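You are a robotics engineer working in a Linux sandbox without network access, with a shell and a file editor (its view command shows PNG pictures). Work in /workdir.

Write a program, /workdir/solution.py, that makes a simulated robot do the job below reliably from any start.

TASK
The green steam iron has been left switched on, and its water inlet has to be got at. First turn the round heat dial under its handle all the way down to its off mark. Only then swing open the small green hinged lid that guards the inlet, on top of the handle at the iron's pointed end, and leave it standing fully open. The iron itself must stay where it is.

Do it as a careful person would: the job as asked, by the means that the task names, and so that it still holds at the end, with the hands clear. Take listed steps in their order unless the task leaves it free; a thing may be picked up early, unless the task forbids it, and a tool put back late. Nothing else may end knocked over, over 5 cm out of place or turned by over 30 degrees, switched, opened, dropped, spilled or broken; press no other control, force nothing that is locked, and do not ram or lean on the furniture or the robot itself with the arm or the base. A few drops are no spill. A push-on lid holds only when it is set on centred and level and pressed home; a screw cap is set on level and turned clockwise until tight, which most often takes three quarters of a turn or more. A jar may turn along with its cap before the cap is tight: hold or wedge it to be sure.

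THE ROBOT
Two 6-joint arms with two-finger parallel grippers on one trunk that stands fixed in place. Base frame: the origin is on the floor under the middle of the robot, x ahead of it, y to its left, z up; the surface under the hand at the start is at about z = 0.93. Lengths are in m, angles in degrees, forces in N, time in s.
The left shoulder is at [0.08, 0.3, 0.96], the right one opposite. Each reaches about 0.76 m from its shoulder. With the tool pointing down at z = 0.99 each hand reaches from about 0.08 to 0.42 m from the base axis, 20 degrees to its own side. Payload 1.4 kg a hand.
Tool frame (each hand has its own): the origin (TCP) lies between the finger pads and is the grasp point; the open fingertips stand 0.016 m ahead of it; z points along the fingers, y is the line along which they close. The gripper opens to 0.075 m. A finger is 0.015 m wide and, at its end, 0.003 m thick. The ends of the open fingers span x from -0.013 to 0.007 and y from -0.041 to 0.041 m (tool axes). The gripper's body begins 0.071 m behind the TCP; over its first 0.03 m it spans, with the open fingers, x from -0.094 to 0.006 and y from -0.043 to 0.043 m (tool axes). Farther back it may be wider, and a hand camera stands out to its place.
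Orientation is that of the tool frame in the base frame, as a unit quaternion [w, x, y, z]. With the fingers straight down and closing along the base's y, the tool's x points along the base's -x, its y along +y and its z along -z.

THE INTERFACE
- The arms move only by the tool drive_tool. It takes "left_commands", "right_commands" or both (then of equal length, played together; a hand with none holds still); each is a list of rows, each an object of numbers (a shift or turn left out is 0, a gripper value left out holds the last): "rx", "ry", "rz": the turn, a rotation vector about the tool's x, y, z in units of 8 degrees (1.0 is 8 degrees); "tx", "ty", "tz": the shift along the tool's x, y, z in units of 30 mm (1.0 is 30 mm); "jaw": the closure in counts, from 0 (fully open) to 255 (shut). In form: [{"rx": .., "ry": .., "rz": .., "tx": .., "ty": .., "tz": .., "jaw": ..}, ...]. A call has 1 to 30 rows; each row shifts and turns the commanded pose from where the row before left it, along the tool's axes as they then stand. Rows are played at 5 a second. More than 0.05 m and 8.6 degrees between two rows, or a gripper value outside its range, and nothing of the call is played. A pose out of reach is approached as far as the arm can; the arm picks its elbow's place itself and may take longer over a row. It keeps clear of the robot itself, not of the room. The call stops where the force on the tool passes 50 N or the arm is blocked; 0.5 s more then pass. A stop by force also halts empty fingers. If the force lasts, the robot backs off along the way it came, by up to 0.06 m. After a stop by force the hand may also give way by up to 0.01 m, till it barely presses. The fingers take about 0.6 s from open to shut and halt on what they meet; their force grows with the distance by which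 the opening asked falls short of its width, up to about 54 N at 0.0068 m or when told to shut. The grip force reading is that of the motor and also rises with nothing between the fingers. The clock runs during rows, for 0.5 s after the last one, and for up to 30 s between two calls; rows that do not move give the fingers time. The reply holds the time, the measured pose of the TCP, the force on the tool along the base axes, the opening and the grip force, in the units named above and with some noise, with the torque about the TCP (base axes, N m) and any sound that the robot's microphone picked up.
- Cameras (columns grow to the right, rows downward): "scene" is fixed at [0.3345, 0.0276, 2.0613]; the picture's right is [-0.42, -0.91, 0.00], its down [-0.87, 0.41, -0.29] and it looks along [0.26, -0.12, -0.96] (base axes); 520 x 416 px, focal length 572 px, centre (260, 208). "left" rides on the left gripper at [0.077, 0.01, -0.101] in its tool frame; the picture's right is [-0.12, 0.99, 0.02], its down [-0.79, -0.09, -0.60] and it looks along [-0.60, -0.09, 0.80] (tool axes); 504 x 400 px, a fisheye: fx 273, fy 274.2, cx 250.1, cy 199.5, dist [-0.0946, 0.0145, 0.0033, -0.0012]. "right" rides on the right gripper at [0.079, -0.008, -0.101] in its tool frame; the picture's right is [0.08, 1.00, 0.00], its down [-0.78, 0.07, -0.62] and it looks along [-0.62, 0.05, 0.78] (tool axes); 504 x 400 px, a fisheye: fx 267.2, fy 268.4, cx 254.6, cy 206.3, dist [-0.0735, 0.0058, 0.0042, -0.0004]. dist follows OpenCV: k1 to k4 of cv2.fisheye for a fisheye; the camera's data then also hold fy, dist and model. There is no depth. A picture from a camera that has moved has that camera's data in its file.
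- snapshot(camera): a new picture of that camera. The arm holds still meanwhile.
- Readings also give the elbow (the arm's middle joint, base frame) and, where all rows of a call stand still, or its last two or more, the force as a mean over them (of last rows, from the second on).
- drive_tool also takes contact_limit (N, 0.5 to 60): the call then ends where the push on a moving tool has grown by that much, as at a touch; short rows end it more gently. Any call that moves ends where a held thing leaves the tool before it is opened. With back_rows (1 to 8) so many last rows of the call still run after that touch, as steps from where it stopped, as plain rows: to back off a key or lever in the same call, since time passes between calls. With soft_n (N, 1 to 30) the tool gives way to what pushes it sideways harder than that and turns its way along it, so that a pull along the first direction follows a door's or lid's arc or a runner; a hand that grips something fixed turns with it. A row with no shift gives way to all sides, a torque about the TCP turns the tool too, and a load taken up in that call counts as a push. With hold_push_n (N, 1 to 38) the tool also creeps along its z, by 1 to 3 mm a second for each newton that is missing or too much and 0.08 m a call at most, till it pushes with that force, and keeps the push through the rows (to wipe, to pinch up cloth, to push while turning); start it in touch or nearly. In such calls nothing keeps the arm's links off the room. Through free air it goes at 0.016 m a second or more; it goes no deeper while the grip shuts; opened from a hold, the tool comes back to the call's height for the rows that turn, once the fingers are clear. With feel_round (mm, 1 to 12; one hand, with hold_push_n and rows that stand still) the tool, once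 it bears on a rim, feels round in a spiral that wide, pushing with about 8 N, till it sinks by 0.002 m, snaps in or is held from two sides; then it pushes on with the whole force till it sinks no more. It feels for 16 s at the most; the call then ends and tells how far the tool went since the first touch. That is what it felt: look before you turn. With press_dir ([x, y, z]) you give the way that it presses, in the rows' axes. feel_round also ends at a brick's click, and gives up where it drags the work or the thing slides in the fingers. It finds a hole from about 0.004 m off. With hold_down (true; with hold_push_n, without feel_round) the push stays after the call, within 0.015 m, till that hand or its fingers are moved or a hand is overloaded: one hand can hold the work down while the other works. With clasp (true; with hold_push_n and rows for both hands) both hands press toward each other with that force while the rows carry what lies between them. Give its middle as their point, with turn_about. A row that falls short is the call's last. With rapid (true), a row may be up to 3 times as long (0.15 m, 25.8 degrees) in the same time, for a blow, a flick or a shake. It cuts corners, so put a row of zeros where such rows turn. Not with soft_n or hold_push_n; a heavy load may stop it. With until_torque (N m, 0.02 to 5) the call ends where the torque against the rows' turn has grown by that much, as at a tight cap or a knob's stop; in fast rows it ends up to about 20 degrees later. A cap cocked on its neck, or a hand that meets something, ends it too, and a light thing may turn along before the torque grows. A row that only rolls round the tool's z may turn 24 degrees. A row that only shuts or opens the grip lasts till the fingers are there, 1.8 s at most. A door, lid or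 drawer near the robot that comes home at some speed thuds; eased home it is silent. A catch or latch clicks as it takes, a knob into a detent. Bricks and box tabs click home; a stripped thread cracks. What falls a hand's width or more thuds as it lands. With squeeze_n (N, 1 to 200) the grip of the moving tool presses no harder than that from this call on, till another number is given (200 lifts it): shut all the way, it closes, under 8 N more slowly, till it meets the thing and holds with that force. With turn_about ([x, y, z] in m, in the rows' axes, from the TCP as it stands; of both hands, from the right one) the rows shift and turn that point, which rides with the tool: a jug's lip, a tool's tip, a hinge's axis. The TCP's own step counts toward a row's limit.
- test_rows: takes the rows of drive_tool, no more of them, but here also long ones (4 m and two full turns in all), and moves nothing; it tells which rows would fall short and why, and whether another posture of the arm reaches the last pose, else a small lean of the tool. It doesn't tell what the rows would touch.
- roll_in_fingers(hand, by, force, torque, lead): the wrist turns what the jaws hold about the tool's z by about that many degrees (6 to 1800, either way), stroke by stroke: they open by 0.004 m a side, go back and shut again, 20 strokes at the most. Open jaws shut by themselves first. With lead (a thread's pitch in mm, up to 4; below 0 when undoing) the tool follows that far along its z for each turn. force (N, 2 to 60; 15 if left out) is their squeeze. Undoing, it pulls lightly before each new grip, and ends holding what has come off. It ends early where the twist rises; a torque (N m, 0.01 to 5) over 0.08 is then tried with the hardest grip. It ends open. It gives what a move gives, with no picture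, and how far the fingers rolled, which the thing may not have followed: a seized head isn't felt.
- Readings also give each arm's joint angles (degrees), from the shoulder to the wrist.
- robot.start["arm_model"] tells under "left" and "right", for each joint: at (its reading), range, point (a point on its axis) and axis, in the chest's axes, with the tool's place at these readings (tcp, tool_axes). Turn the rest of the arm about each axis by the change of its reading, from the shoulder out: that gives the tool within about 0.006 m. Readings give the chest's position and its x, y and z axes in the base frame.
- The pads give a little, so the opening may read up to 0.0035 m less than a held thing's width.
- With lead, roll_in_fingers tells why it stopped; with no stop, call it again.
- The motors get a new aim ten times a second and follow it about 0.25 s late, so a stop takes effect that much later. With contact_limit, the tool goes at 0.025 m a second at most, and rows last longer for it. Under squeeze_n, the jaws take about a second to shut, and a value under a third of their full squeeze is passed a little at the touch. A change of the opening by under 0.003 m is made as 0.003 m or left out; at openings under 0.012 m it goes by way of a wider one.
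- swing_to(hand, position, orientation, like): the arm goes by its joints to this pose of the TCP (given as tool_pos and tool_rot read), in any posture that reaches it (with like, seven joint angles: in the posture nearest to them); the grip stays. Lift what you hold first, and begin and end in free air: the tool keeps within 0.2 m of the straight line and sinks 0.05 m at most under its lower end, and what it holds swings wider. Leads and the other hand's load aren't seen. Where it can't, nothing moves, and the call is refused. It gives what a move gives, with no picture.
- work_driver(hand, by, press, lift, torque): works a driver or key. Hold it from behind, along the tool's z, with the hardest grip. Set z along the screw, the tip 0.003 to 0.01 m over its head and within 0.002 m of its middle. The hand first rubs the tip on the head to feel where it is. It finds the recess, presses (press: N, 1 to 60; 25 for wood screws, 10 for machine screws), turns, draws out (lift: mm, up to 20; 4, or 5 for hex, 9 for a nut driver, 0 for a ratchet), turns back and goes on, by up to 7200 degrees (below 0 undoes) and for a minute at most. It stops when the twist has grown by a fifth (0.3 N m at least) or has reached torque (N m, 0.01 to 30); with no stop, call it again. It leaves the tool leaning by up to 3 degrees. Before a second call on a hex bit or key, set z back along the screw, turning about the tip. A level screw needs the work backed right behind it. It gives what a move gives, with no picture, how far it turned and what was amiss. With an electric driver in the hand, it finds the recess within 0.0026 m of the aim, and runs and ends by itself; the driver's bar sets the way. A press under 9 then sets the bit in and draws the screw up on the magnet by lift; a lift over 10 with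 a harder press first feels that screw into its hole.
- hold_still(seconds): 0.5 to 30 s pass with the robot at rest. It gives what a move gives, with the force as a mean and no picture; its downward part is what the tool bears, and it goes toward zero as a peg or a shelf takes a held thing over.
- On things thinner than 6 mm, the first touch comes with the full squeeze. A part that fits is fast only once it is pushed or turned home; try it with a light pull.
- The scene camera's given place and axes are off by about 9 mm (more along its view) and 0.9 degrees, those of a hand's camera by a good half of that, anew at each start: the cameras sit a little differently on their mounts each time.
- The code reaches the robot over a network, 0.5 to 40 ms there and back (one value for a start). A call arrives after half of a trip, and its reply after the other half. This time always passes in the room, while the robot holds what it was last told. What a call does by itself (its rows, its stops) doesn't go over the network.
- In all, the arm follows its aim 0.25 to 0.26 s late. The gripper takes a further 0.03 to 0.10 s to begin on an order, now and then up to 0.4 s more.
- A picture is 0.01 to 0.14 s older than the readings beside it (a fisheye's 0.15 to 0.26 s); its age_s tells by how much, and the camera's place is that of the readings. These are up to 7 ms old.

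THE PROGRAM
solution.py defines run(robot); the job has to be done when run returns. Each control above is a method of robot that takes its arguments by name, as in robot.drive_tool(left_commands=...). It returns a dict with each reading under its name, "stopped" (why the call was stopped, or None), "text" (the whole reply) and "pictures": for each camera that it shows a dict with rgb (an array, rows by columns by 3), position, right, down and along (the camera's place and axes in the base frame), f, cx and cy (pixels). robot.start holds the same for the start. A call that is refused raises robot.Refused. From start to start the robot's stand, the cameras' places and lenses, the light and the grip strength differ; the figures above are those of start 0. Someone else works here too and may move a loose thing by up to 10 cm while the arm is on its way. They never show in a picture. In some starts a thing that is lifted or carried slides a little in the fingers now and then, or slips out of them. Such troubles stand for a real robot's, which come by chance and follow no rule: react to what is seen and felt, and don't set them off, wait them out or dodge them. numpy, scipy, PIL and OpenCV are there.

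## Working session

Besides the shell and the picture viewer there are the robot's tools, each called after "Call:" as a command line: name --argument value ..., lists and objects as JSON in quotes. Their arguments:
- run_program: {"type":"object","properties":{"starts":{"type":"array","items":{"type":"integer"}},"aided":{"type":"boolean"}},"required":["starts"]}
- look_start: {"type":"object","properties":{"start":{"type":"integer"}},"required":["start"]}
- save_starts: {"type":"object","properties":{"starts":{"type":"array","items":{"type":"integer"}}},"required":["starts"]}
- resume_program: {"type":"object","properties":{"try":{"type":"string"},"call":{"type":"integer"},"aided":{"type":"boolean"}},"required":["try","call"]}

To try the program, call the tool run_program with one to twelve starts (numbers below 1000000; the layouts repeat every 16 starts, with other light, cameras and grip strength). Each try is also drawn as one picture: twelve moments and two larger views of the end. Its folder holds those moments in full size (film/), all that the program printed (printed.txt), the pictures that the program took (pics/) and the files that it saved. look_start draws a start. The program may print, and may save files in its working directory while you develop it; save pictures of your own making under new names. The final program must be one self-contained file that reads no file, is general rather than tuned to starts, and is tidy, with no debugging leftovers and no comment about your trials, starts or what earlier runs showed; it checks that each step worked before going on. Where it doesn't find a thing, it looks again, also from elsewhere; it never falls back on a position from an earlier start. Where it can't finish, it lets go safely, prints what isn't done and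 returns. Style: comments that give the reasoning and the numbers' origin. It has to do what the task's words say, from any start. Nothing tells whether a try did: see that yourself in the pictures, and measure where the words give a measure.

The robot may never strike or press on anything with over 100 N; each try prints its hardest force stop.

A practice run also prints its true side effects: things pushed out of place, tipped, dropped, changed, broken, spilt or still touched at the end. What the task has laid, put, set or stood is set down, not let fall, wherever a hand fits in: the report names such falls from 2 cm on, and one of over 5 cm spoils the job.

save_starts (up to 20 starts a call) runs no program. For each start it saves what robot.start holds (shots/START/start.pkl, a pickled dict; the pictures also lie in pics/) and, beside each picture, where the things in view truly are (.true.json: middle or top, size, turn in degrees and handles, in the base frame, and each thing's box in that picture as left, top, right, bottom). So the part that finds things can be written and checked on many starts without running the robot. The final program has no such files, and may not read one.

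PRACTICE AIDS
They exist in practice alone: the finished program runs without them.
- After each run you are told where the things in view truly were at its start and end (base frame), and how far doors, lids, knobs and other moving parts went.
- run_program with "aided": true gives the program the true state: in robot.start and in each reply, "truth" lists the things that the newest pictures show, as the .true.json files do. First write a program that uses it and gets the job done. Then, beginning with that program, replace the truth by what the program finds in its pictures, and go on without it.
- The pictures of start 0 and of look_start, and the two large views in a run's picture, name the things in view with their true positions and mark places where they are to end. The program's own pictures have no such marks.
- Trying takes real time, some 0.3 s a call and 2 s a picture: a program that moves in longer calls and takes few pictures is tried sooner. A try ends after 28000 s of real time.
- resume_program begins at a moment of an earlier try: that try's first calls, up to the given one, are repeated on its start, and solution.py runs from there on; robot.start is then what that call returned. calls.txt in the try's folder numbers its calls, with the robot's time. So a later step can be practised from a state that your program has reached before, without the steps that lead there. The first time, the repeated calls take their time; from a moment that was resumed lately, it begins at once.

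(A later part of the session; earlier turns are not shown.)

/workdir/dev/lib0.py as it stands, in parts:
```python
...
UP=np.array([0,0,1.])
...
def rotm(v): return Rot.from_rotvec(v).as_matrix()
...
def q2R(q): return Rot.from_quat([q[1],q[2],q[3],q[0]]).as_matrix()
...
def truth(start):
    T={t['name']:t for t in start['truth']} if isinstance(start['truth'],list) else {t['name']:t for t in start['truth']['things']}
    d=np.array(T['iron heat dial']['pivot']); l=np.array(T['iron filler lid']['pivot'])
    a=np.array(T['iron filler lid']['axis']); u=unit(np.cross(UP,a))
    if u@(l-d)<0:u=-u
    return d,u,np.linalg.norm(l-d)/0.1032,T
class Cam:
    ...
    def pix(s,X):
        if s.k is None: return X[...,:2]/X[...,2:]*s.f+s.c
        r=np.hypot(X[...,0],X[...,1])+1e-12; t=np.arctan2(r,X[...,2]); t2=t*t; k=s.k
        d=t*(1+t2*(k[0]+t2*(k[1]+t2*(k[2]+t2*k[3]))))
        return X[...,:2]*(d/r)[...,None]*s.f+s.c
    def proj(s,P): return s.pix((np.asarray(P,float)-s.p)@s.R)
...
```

View /workdir/m0.png

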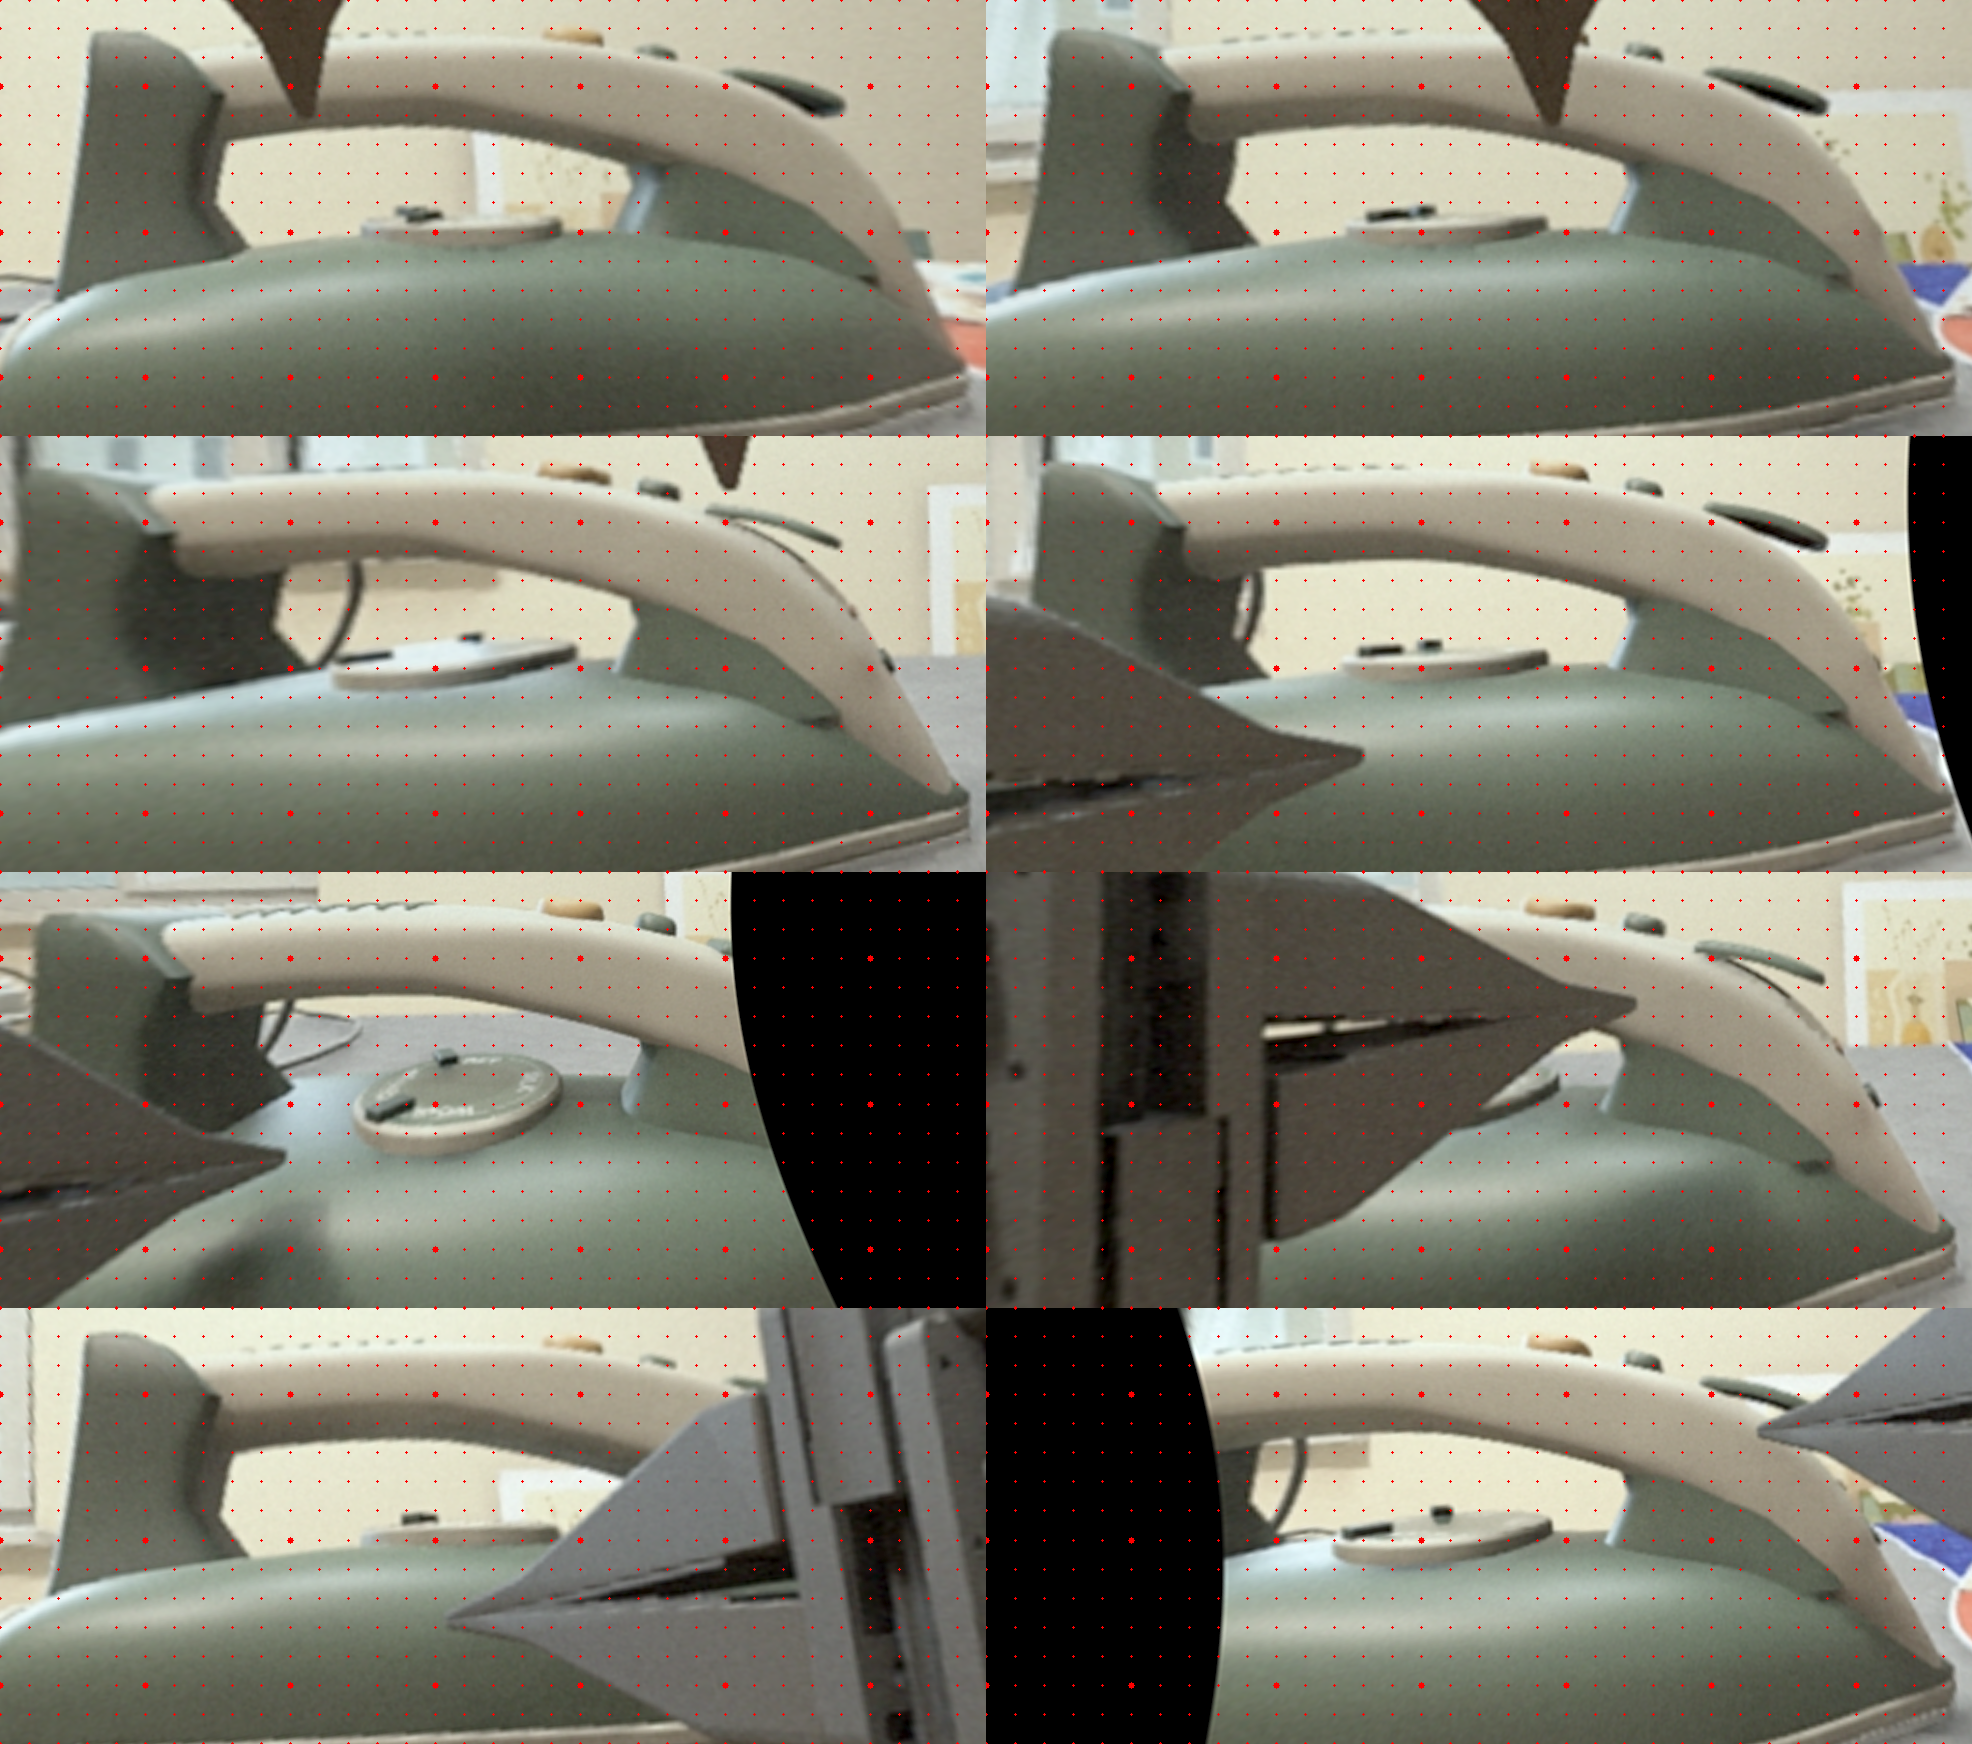

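```bash
cd /workdir && cat > dev/warp.py <<'E'
import sys; sys.path.insert(0,'dev')
from lib0 import *
D=pickle.load(open('runs/004_start7/log.pkl','rb'))
S=[l for l in D['log'] if l['kind']=='snap' and l['cam']!='scene'][3:]
C=[Cam(l['rep']['pictures']['right']) for l in S]
poses=pickle.load(open('dev/sfm_p.pkl','rb'))
for c_,p in zip(C,poses): c_.p,c_.R=p[:2]
C[34].p,C[34].R=poses[34][2:]
c,u,sc,T=truth(D['start']); n=np.cross(UP,u); c=c+0.0075*u+0.001*UP
def warp(cam,O,e1,e2,xr,yr,k=4000):
    xs=np.arange(xr[0],xr[1],1/k); ys=np.arange(yr[1],yr[0],-1/k)
    W=O+xs[None,:,None]*e1+ys[:,None,None]*e2; uv=cam.proj(W).astype(np.float32)
    im=cv2.remap(cam.rgb[:,:,::-1],uv[...,0],uv[...,1],cv2.INTER_CUBIC); im=(255*(im/255.)**.8).astype(np.uint8)
    for a in np.arange(xr[0],xr[1],.01):
        for b in np.arange(yr[0],yr[1],.01):
            big=round(a*100)%5==0 and round(b*100)%5==0
            cv2.circle(im,(int((a-xr[0])*k),int((yr[1]-b)*k)),3 if big else 1,(0,0,255),-1)
    return im
if __name__=='__main__':
    import json
    ims=[warp(C[i],c+z*UP,u,n,(-.15,.18),(-.07,.05),3000) for i,z in ((24,.06),(41,.05),(42,.004),(23,.004))]
    for s,z in ((8,-.055),(16,.06)):
        d=pickle.load(open(f'shots/{s}/start.pkl','rb')); d['truth']=json.load(open(f'shots/{s}/pics/000_scene.true.json'))
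        c2,u2,sc,T=truth(d); ims.append(warp(Cam(d['pictures']['scene']),c2+z*UP,u2*sc,np.cross(UP,u2)*sc,(-.15,.18),(-.08,.09),3000))
    cv2.imwrite('m0.png',np.vstack([np.hstack(ims[i:i+2]) for i in range(0,6,2)]))
E
python3 dev/warp.py
```

```text
(no output)
```

View /workdir/m0.png

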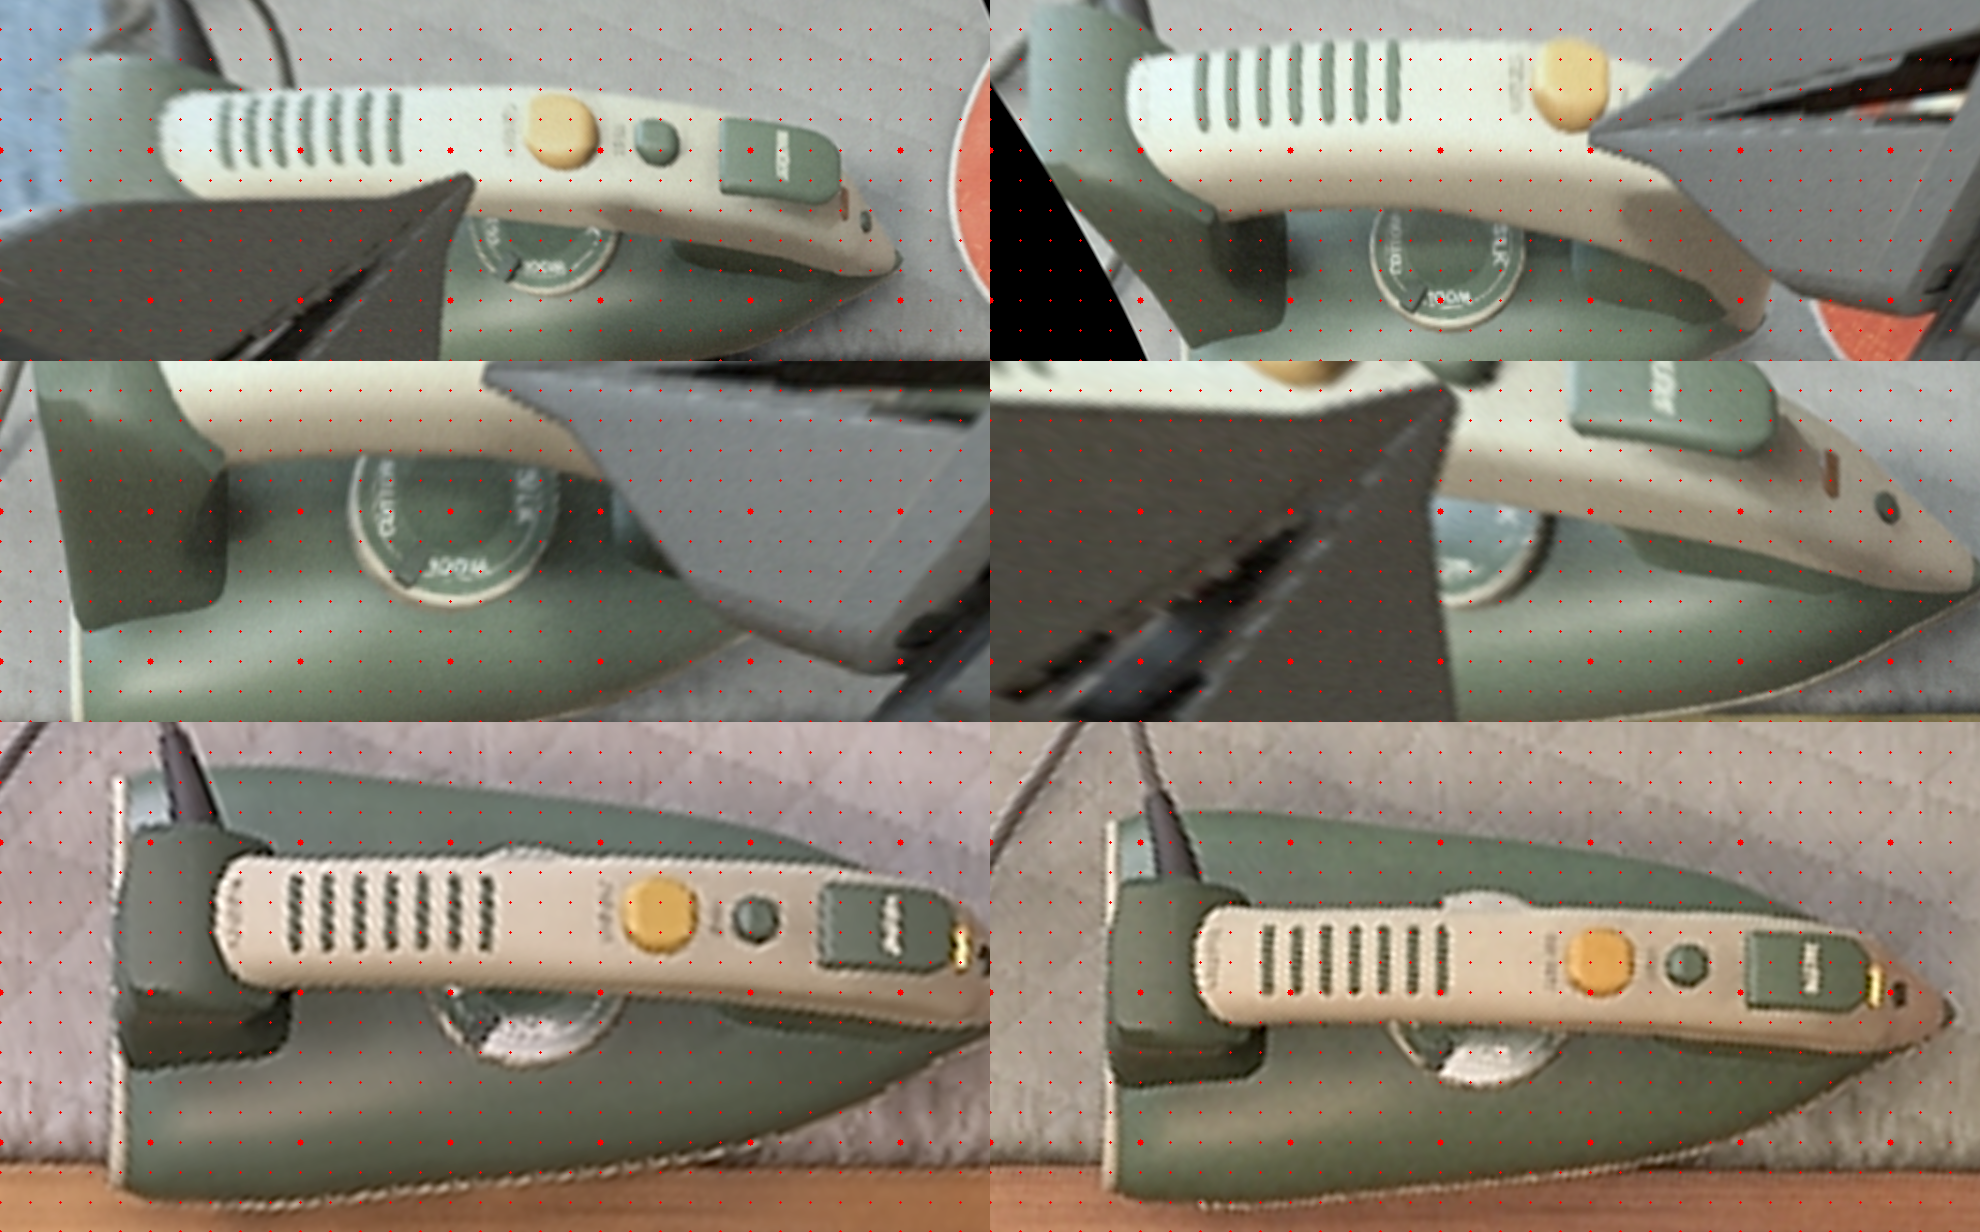

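```bash
cd /workdir && cat > dev/vis0.py <<'E'
from scipy.interpolate import PchipInterpolator
from scipy.ndimage import map_coordinates
def loft(rows,power,around=28,pitch=4.):
    rows=np.array(rows,float)
    at=np.r_[0,np.cumsum(np.linalg.norm(np.diff(rows[:,:2],axis=0),axis=1))]
    n=pitch if isinstance(pitch,int) else int(at[-1]/pitch)+2
    s=PchipInterpolator(at,rows)(np.linspace(0,at[-1],n))
    s=np.vstack([s[0]*[1,1,0,0,0],s,s[-1]*[1,1,0,0,0]])
    t=np.linspace(0,2*np.pi,around,endpoint=False); a,b=np.cos(t),np.sin(t)
    r=(np.abs(a)**power+np.abs(b)**power)**(-1/power); a,b=a*r,b*r
    cu,cz,du,dz,w=s.T[:,:,None]
    return np.stack([cu+du*a,w*b,cz+dz*a],-1)/1000
class Shape:
    def __init__(s,grids):
        V=[];Q=[];E=[];part=[];nv=nq=0
        for k,g in enumerate(grids):
            n,m=g.shape[:2]; i=np.arange(n*m).reshape(n,m)+nv; j=np.roll(i,-1,1)
            q=np.stack([i[:-1],j[:-1],j[1:],i[1:]],-1).reshape(-1,4); v=g.reshape(-1,3); c=v[q-nv]
            if (np.cross(c[:,2]-c[:,0],c[:,3]-c[:,1])*c.mean(1)).sum()<0: q=q[:,::-1]
            f=np.arange((n-1)*m).reshape(n-1,m)+nq
            E+=[np.stack([j[:-1],j[1:],f,np.roll(f,-1,1)],-1).reshape(-1,4),np.stack([i[1:-1],j[1:-1],f[:-1],f[1:]],-1).reshape(-1,4)]
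            V.append(v);Q.append(q);part+=[k]*len(q);nv+=n*m;nq+=len(q)
        s.V=np.vstack(V);s.Q=np.vstack(Q);s.E=np.vstack(E);s.part=np.array(part)
        c=s.V[s.Q]; s.mid=c.mean(1); N=np.cross(c[:,2]-c[:,0],c[:,3]-c[:,1]); s.N=N/(np.linalg.norm(N,axis=1,keepdims=True)+1e-15)
    def outline(s,cam,R,t,tone,cell=3.):
        """R,t: shape -> camera"""
        eye=-R.T@t; view=s.mid-eye; dist=np.linalg.norm(view,axis=1); facing=(view*s.N).sum(1)/dist
        uv=cam.pix(s.V@R.T+t); H,W=cam.rgb.shape[:2]
        ids=np.full((2*H,2*W),-1,np.int32); poly=np.round(uv[s.Q]*2*8).astype(np.int32)
        front=np.where(facing<0)[0]
        for f in front[np.argsort(-dist[front])]: cv2.fillConvexPoly(ids,poly[f],int(f),shift=3)
        e=s.E[(facing[s.E[:,2]]<0)!=(facing[s.E[:,3]]<0)]
        P=(s.V[e[:,0]]+s.V[e[:,1]])/2
        N=s.N[e[:,2]]*np.abs(facing[e[:,3]])[:,None]+s.N[e[:,3]]*np.abs(facing[e[:,2]])[:,None]
        N/=np.linalg.norm(N,axis=1,keepdims=True)+1e-15
        p=cam.pix(P@R.T+t); n=cam.pix((P+1e-4*N)@R.T+t)-p; n/=np.linalg.norm(n,axis=1,keepdims=True)+1e-15
        def face(o):
            q=np.round((p+o*n)*2).astype(int); return ids[q[:,1].clip(0,2*H-1),q[:,0].clip(0,2*W-1)]
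        own=s.part[e[:,2]]; fi,fo=face(-.8),face(1.2); d=np.linalg.norm(P-eye,axis=1)
        ok=(fi>=0)&(s.part[fi]==own)&((fo<0)|((dist[fo]>d-0.002)&(tone[s.part[fo]]!=tone[own])))
        ok&=(p>4).all(1)&(p<[W-5,H-5]).all(1)&(np.abs(n).sum(1)>.5)
        k=np.where(ok)[0]; k=k[np.unique(np.c_[p[k]//cell,np.round(n[k])],axis=0,return_index=True)[1]]
        sign=np.where(fo<0,np.where(tone[own]==0,1,0),np.sign(tone[s.part[fo]]-tone[own]))
        return dict(P=P[k],p=p[k],n=n[k],part=own[k],e=e[k,:2],sign=sign[k],ids=ids)
def feature(rgb):
    lab=cv2.cvtColor(rgb.astype(np.float32)/255,cv2.COLOR_RGB2Lab)
    return cv2.GaussianBlur(lab*np.float32([1,2,1]),(0,0),0.7)
def profile(F,p,n,reach,step=.5):
    o=np.arange(-reach-1,reach+1.01,step); tg=n[:,::-1]*[1,-1]; acc=0
    for k in (-1.2,0,1.2):
        q=(p[:,None]+k*tg[:,None]+o[None,:,None]*n[:,None]).astype(np.float32)
        acc=acc+cv2.remap(F,q[...,0],q[...,1],cv2.INTER_LINEAR,borderMode=cv2.BORDER_REPLICATE)/3
    return o[2:-2],acc[:,4:]-acc[:,:-4]
def find_edges(F,p,n,sign,reach):
    o,g=profile(F,p,n,reach); m=np.linalg.norm(g,axis=2)
    wrong=sign[:,None]*(g[...,0]+g[...,1])<0
    peak=np.zeros_like(m,bool); peak[:,1:-1]=(m[:,1:-1]>=m[:,:-2])&(m[:,1:-1]>m[:,2:])
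    sc=np.where(peak,m/(m+8)*np.where(wrong,.4,1)*np.exp(-.5*(o/(.7*reach))**2),0)
    k=sc.argmax(1).clip(1,len(o)-2); i=np.arange(len(p)); a,b,c=m[i,k-1],m[i,k],m[i,k+1]
    off=o[k]+.25*np.clip((a-c)/(a-2*b+c-1e-9),-1,1)
    return off,np.where(sc[i,k]>0,np.clip((b-2)/8,0,1)*np.where(wrong[i,k],.3,1),0)
E
cat > dev/shape0.py <<'E'
SHAPE=dict(
 body=(2.5,[(-136,-54,0,40,66),(-100,-54,0,45,71),(-40,-54,0,50,68),(20,-54,0,53,61),(60,-54,0,53,55),(100,-54,0,50,42),(130,-54,0,41,27),(155,-54,0,26,14),(175,-54,0,7,2)],56,70),
 handle=(3.,[(-95,48,0,14,19),(-50,50,0,14.5,20),(-5,50,0,14,21),(40,45,2,17,22),(75,38,5,18,23),(105,25,10,16,22),(130,5,12,11,19),(150,-20,10,7,14),(170,-44,3,2,5)],24,64),
 heel=(5.,[(-104,-25,32,0,32),(-103,-5,31,0,31),(-108,10,24,0,28),(-104,45,24,0,27),(-111,62,17,0,23),(-116,68,10,0,17)],28,24),
 post=(3.,[(96,-10,42,0,20),(90,16,28,0,18),(85,28,24,0,17)],24,10),
 dial=(2.,[(0,0,33.5,0,33.5),(0,5,33.5,0,33.5)],64,2),
 steam=(2.6,[(39,62,12,-1.9,12),(40,68,11,-1.8,11)],24,2),
 spray=(2.,[(68.7,57,7,-1.8,7),(70,62,6.5,-1.7,6.5)],16,2),
 lid=(4.,[(89,53,0.2,1.8,13),(105,51,.4,2.,13),(122,45.5,.8,2,12.5),(132,41,.8,1.6,6)],20,16))
E
cat > dev/fitshape.py <<'E'
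import sys; sys.path.insert(0,'dev')
from warp import *
exec(open('dev/vis0.py').read()); exec(open('dev/shape0.py').read())
np.set_printoptions(suppress=True,precision=2,linewidth=150)
names=list(SHAPE); tone=np.array([0,1,0,0,1,2,0,0])
x0=np.concatenate([np.r_[SHAPE[k][0],np.ravel(SHAPE[k][1])] for k in names]).astype(float)
sig=[]
for k in names:
    r=len(SHAPE[k][1]); s=np.full((r,5),3.)
    if k=='body': s[1:-1,0]=.001; s[:,2]=.001; s[:,1]=1
    if k in('heel','post'): s[:-1,1]=.5; s[:,3]=.001
    if k=='dial': s[:,0]=.001; s[:,3]=.001
    if k in('steam','spray','lid'): s[:]=1
    sig.append(np.r_[.001 if k in('dial','spray') else .3,s.ravel()])
sig=np.concatenate(sig)
def unpack(x):
    i=0;out={}
    for k in names:
        r=len(SHAPE[k][1]); rows=x[i+1:i+1+5*r].reshape(r,5).copy()
        if k=='dial': rows[:,4]=rows[:,2]
        out[k]=(x[i],rows)+SHAPE[k][2:]; i+=1+5*r
    return out
def grids(x):
    out=[]
    for k,(pw,rows,ar,n) in unpack(x).items():
        g=loft(rows,pw,ar,n)
        if k=='body': cz=g[:,:,2].mean(1,keepdims=True); g[:,:,2]=np.maximum(g[:,:,2],cz)
        out.append(g)
    return out
def verts(x): return np.vstack([g.reshape(-1,3) for g in grids(x)])
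G=np.array([cv2.cvtColor(c_.rgb,cv2.COLOR_RGB2GRAY) for c_ in C])
mask=(np.percentile(G,60,axis=0)>12).astype(np.uint8)
cv2.fillPoly(mask,[np.array([(216,209),(224,209),(234,243),(284,308),(287,328),(320,328),(325,400),(105,400),(108,343),(156,345),(160,303),(206,243)])],0)
mask=cv2.erode(mask,np.ones((11,11)))
F=[feature(c_.rgb) for c_ in C]
Ri=np.column_stack([u,n,UP]); ti=c.copy(); x=x0.copy(); nc=len(C); dv=np.zeros((nc,6)); gz=np.zeros(6)
def pose(i,g,d):
    Rw=Ri@rotm(g[:3]); tw=ti+Ri@g[3:]
    R=C[i].R.T@Rw; t=C[i].R.T@(tw-C[i].p); Q=rotm(d[:3]); return Q@R,Q@t+d[3:]
for it,reach in enumerate([8,8,6,6,5,4,4,3,3,3,3,2.5,2.5,2.5]):
    sh=Shape(grids(x)); V=sh.V; free=np.where(sig>.01)[0]
    dV=np.array([(verts(x+.01*np.eye(len(x))[k])-V)/.01 for k in free])
    npar=len(free)+6+6*nc; H=np.zeros((npar,npar)); b=np.zeros(npar); allr=[];O=[]
    for i in range(nc):
        R,t=pose(i,gz,dv[i]); o=sh.outline(C[i],R,t,tone); k=mask[o['p'][:,1].astype(int),o['p'][:,0].astype(int)]>0
        o={a:v[k] for a,v in o.items() if a!='ids'}; off,w=find_edges(F[i],o['p'],o['n'],o['sign'],reach); o['off']=off;o['w']=w;O.append(o)
        L=o['P']@R.T+t; JL=np.stack([((C[i].pix(L+1e-6*np.eye(3)[k])-o['p'])*o['n']).sum(1)/1e-6 for k in range(3)],-1); JP=JL@R
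        Js=np.einsum('nk,pnk->np',JP,(dV[:,o['e'][:,0]]+dV[:,o['e'][:,1]])/2)
        J=np.c_[Js,np.cross(o['P'],JP),JP,np.cross(L,JL),JL]; idx=np.r_[np.arange(len(free)+6),len(free)+6+6*i+np.arange(6)]
        ww=w/(1+(off/(reach/4))**2)**2*np.where(o['part']==4,2,1)
        H[np.ix_(idx,idx)]+=J.T@(J*ww[:,None]); b[idx]+=J.T@(ww*off); allr+=list(np.abs(off[w>.5]))
    ps=np.r_[sig[free]*(.1 if it<1 else 1),[.03]*3,[.01]*3,np.tile([.001]*3+[.0003]*3,nc)]; cur=np.r_[(x-x0)[free],gz,dv.ravel()]
    d=np.linalg.solve(H+np.diag(1/ps**2),b-cur/ps**2)
    x[free]+=d[:len(free)]; gz+=d[len(free):len(free)+6]; dv+=d[len(free)+6:].reshape(-1,6)
    print(it,len(allr),np.percentile(allr,[50,80,90]),np.degrees(gz[:3]),gz[3:]*1e3)
out=unpack(x)
for k,v in out.items(): print(k,round(v[0],2),np.round(v[1],1).tolist())
pickle.dump((out,[pose(i,gz,dv[i]) for i in range(nc)]),open('dev/shape.pkl','wb'))
ims=[]
for i in (1,6,13,17,22,24):
    im=cv2.resize(C[i].rgb[:,:,::-1],None,fx=2,fy=2,interpolation=cv2.INTER_CUBIC); o=O[i]
    for p,f,w in zip(o['p'],o['off'],o['w']): cv2.circle(im,tuple(int(round(v)) for v in p*2+.5),1,(255,0,0) if w<.3 else (0,255,0) if abs(f)<.8 else (0,0,255),-1)
    m=(o['p'].min(0)+o['p'].max(0)); ims.append(cv2.rotate(cv2.getRectSubPix(im,(660,660),tuple(np.round(m)+.5)),cv2.ROTATE_180))
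cv2.imwrite('m0.png',np.vstack([np.hstack(ims[:3]),np.hstack(ims[3:])]))
E
time python3 dev/fitshape.py
```

```text
0 11459 [2.38 4.22 5.02] [-0.36 -0.25 -0.23] [ 0.15  1.73 -0.37]
1 11530 [1.53 3.29 4.18] [-0.4  -0.75 -0.33] [ 0.34  2.56 -0.06]
2 11291 [0.63 1.79 2.61] [-0.24 -0.95 -0.4 ] [0.41 2.97 0.09]
3 11499 [0.44 1.35 2.21] [-0.05 -1.06 -0.43] [0.48 3.2  0.11]
4 11435 [0.34 0.97 1.75] [ 0.05 -1.09 -0.45] [0.57 3.27 0.08]
5 11176 [0.29 0.77 1.42] [ 0.1  -1.1  -0.47] [0.65 3.35 0.05]
6 11193 [0.28 0.77 1.45] [ 0.12 -1.11 -0.48] [0.7  3.39 0.07]
7 10900 [0.27 0.69 1.22] [ 0.09 -1.1  -0.49] [0.74 3.42 0.01]
8 10828 [0.26 0.68 1.22] [ 0.09 -1.12 -0.5 ] [0.77 3.44 0.02]
9 10837 [0.26 0.68 1.22] [ 0.09 -1.13 -0.5 ] [ 0.79  3.44 -0.1 ]
10 10822 [0.26 0.68 1.21] [ 0.08 -1.14 -0.5 ] [0.8  3.46 0.02]
11 10571 [0.25 0.63 1.08] [ 0.07 -1.11 -0.5 ] [ 0.82  3.48 -0.  ]
12 10555 [0.25 0.64 1.09] [ 0.06 -1.12 -0.51] [0.83 3.49 0.06]
13 10589 [0.25 0.65 1.11] [ 0.05 -1.12 -0.51] [0.84 3.49 0.08]
body 2.87 [[-137.1, -54.2, 0.0, 38.2, 67.6], [-100.0, -52.1, 0.0, 45.7, 72.1], [-40.0, -52.2, 0.0, 51.4, 66.3], [20.0, -52.2, 0.0, 51.1, 59.6], [60.0, -51.9, 0.0, 50.3, 53.9], [100.0, -52.0, 0.0, 49.6, 42.7], [130.0, -51.8, 0.0, 40.6, 27.8], [155.0, -56.7, 0.0, 27.6, 18.2], [174.5, -55.8, 0.0, 7.8, 3.3]]
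handle 3.05 [[-94.2, 46.4, -0.2, 17.3, 19.3], [-50.2, 51.5, 2.1, 15.1, 18.2], [-4.3, 52.2, 8.5, 15.0, 18.7], [41.1, 43.9, 0.8, 15.5, 22.9], [73.0, 37.1, 1.6, 19.0, 21.8], [104.4, 23.9, 7.9, 15.4, 22.1], [128.6, 3.3, 8.8, 10.9, 21.1], [145.9, -23.4, 8.0, 7.9, 15.5], [168.0, -45.6, 1.3, 2.1, 6.2]]
heel 5.04 [[-104.1, -25.0, 30.1, 0.0, 32.3], [-104.1, -4.9, 28.0, 0.0, 32.0], [-108.1, 10.6, 21.3, 0.0, 27.6], [-102.8, 45.1, 21.7, 0.0, 28.5], [-106.8, 62.0, 15.4, 0.0, 28.0], [-112.2, 67.1, 9.1, 0.0, 23.4]]
post 3.12 [[92.4, -9.9, 44.6, 0.0, 20.7], [91.2, 16.0, 27.8, 0.0, 20.0], [82.1, 25.7, 26.4, 0.0, 17.9]]
dial 2.0 [[0.0, 2.6, 34.5, 0.0, 34.5], [0.0, 4.6, 33.3, 0.0, 33.3]]
steam 2.45 [[39.9, 62.7, 10.7, -1.5, 11.8], [40.4, 66.7, 10.1, -1.0, 11.1]]
spray 2.0 [[68.8, 57.0, 7.4, -1.7, 7.5], [70.3, 61.7, 5.7, -1.8, 5.9]]
lid 4.08 [[89.7, 50.9, 1.2, 2.6, 12.9], [104.6, 48.9, 0.2, 2.0, 13.9], [122.1, 43.2, 0.5, 2.1, 13.7], [131.4, 39.2, 0.6, 1.7, 6.4]]
real	0m10.604s
user	0m17.871s
sys	0m0.378s
```

View /workdir/m0.png

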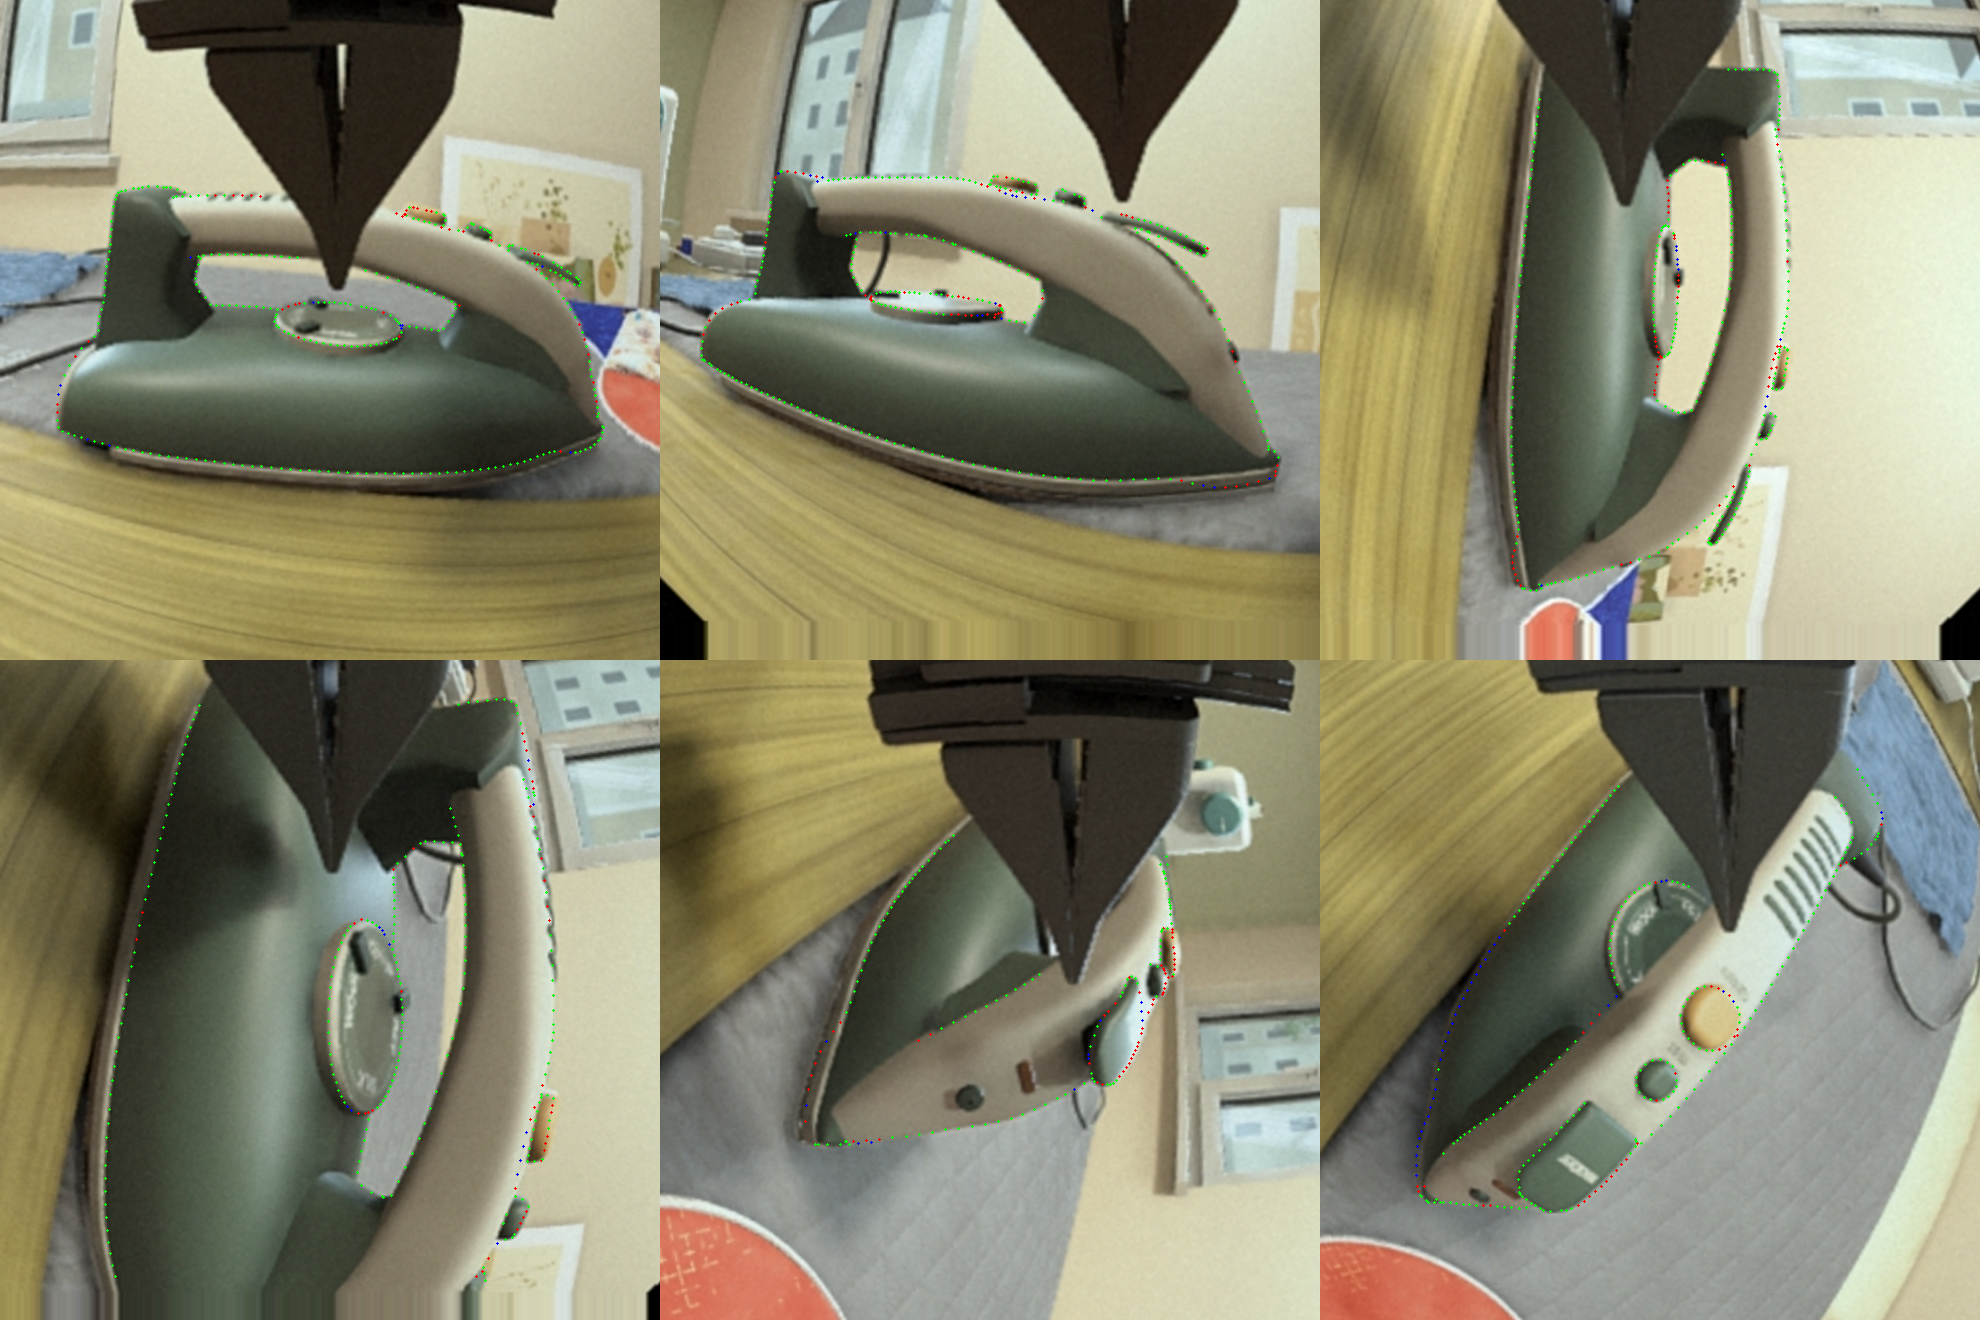

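```bash
cd /workdir && cat > dev/shape0.py <<'E'
SHAPE=dict(
 body=(2.87,[(-137,-52.2,0,36,67.6),(-120,-52.2,0,42,71),(-100,-52.2,0,45.7,72),(-40,-52.2,0,51.4,66.3),(20,-52.2,0,51,59.6),(60,-52.2,0,50.3,54),(100,-52.2,0,49.6,42.7),(130,-52.2,0,41,27.8),(155,-52.2,0,23,13),(174.5,-52.2,0,5,1.5)],56,70),
 handle=(3.,[(-94,47,0,17,19),(-50,51.5,0,15,18.5),(-5,52,0,15,19),(41,44,1,15.5,22.5),(73,37,2,19,22),(104,24,8,15.5,22),(128.6,3.3,9,11,21),(146,-23,8,8,15.5),(168,-45.6,2,2,6)],24,64),
 heel=(5.,[(-104,-25,30,0,32),(-104,-5,28,0,32),(-108,10.6,21.3,0,27.6),(-103,45,21.7,0,28.5),(-107,62,15.4,0,28),(-112,67,9,0,23)],28,24),
 post=(3.,[(92,-10,44,0,20.7),(91,16,28,0,20),(82,26,26,0,18)],24,10),
 dial=(2.,[(0,-1,34,0,34),(0,4.6,33.5,0,33.5)],64,2),
 steam=(2.45,[(39.9,61,11,-1.5,11.8),(40.4,66.7,10.1,-1,11)],24,2),
 spray=(2.,[(68.7,57,7.4,-1.8,7.4),(70.3,61.7,5.8,-1.7,5.9)],16,2),
 lid=(4.,[(89.7,51,0.5,2.4,13),(104.6,49,.4,2.,13.8),(122,43.2,.6,2,13.6),(131.4,39.2,.6,1.7,6.4)],20,16))
E
sed -i "s/s\[:,2\]=.001; s\[:,1\]=1/s[:,2]=.001; s[:,1]=.001/; s/if k=='dial': s\[:,0\]=.001; s\[:,3\]=.001/if k=='dial': s[:,0]=.001; s[:,3]=.001; s[0,1]=.001/; s/ti=c.copy(); x=x0.copy(); nc=len(C); dv=np.zeros((nc,6)); gz=np.zeros(6)/ti=c.copy(); x=x0.copy(); nc=len(C); dv=np.zeros((nc,6)); gz=np.r_[np.radians([0.05,-1.12,-.51]),.00084,.0035,0]/; s/\[8,8,6,6,5,4,4,3,3,3,3,2.5,2.5,2.5\]/[3,3,3,3,2.5,2.5,2.5,2,2,2]/" dev/fitshape.py && python3 dev/fitshape.py | tail -9
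python3 - <<'E'
import sys; sys.path.insert(0,'dev')
from lib0 import *
np.set_printoptions(suppress=True,precision=1,linewidth=150)
L=[]
for s in range(20):
    d=pickle.load(open(f'shots/{s}/start.pkl','rb'))
    for h in('left','right'):
        c=Cam(d['pictures'][h]); R=q2R(d[h+'_tool_rot']); L.append(np.r_[R.T@(c.p-d[h+'_tool_pos'])*1e3,100*R.T@c.R[:,2],c.f[0]])
L=np.array(L); print(L.min(0),L.mean(0),L.max(0),sep='\n')
ims=[]
for r,h in (('004_start7','right'),('004_start4','left'),('004_start9','left')):
    D=pickle.load(open(f'runs/{r}/log.pkl','rb')); S=[l for l in D['log'] if l['kind']=='snap'][:4]
    print([l['prev'][h+'_gripper_width'] for l in S])
    l=S[0]; c=Cam(l['rep']['pictures'][h]); p=np.array(l['prev'][h+'_tool_pos']); R=q2R(l['prev'][h+'_tool_rot'])
    row=[]
    for y in (-.0375,.0375):
        xs=np.arange(-.11,.04,1/4000);ys=np.arange(-.1,.03,1/4000)
        W=p+y*R[:,1]+xs[None,:,None]*R[:,2]+ys[:,None,None]*R[:,0]; uv=c.proj(W).astype(np.float32)
        im=cv2.remap(c.rgb[:,:,::-1],uv[...,0],uv[...,1],cv2.INTER_CUBIC); im=(255*(im/255.)**.5).astype(np.uint8)
        for a in range(0,600,40):
            for b in range(0,520,40): cv2.circle(im,(a,b),4 if (a,b)==(440,400) else 1,(0,0,255),-1)
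        row.append(im)
    ims.append(np.vstack(row))
cv2.imwrite('m1.png',np.hstack(ims))
E
```

```text
9 9883 [0.24 0.62 0.99] [-0.15 -1.32 -0.44] [ 0.99  3.35 -0.18]
body 2.95 [[-137.7, -52.2, 0.0, 33.9, 66.9], [-120.0, -52.2, 0.0, 41.5, 71.0], [-100.0, -52.2, 0.0, 46.1, 71.1], [-40.0, -52.2, 0.0, 51.9, 65.6], [20.0, -52.2, 0.0, 51.4, 59.2], [60.0, -52.2, 0.0, 50.6, 53.3], [100.0, -52.2, 0.0, 49.4, 42.3], [130.0, -52.2, 0.0, 41.0, 26.9], [155.0, -52.2, 0.0, 23.3, 13.1], [174.0, -52.2, 0.0, 4.3, 2.5]]
handle 3.05 [[-95.1, 46.9, 0.9, 17.5, 19.6], [-49.6, 51.9, 0.2, 15.0, 18.1], [-6.1, 52.6, 5.9, 15.2, 18.5], [41.3, 43.8, -0.2, 15.7, 22.9], [72.2, 37.3, 0.8, 19.3, 21.6], [104.1, 24.0, 6.8, 16.0, 22.2], [129.1, 2.5, 7.7, 12.0, 21.1], [145.8, -24.2, 7.0, 9.6, 15.9], [167.5, -45.8, 1.5, 1.9, 6.5]]
heel 5.02 [[-104.3, -25.0, 29.9, 0.0, 32.6], [-104.1, -4.9, 28.2, 0.0, 32.3], [-108.1, 11.0, 21.4, 0.0, 27.6], [-102.9, 45.0, 21.6, 0.0, 28.4], [-106.4, 62.0, 15.6, 0.0, 28.4], [-112.1, 67.6, 9.2, 0.0, 23.8]]
post 3.02 [[91.6, -10.0, 44.5, 0.0, 20.6], [91.1, 16.0, 27.7, 0.0, 20.7], [81.1, 25.3, 26.9, 0.0, 18.2]]
dial 2.0 [[0.0, -1.0, 34.9, 0.0, 34.9], [0.0, 4.8, 33.9, 0.0, 33.9]]
steam 2.41 [[40.0, 62.8, 10.6, -1.5, 11.9], [40.3, 66.7, 10.3, -1.0, 11.2]]
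spray 2.0 [[68.8, 57.0, 7.4, -1.9, 7.7], [70.4, 61.8, 5.6, -1.8, 5.6]]
lid 4.03 [[89.7, 50.8, 1.2, 2.7, 12.8], [104.6, 48.8, 0.4, 1.9, 14.2], [122.4, 42.9, 0.5, 2.1, 13.9], [131.3, 38.9, 0.7, 1.7, 6.5]]
[  76.6  -13.2 -107.2  -67.3  -12.5   74.   231.6]
[  82.3   -0.7 -102.9  -61.1   -1.1   78.7  251.3]
[  90.9   13.5 -100.3  -54.4   13.    83.7  273. ]
[0.0749, 0.05, 0.0248, 0.0]
[0.0751, 0.0499, 0.0249, 0.0]
[0.075, 0.05, 0.025, 0.0]
```

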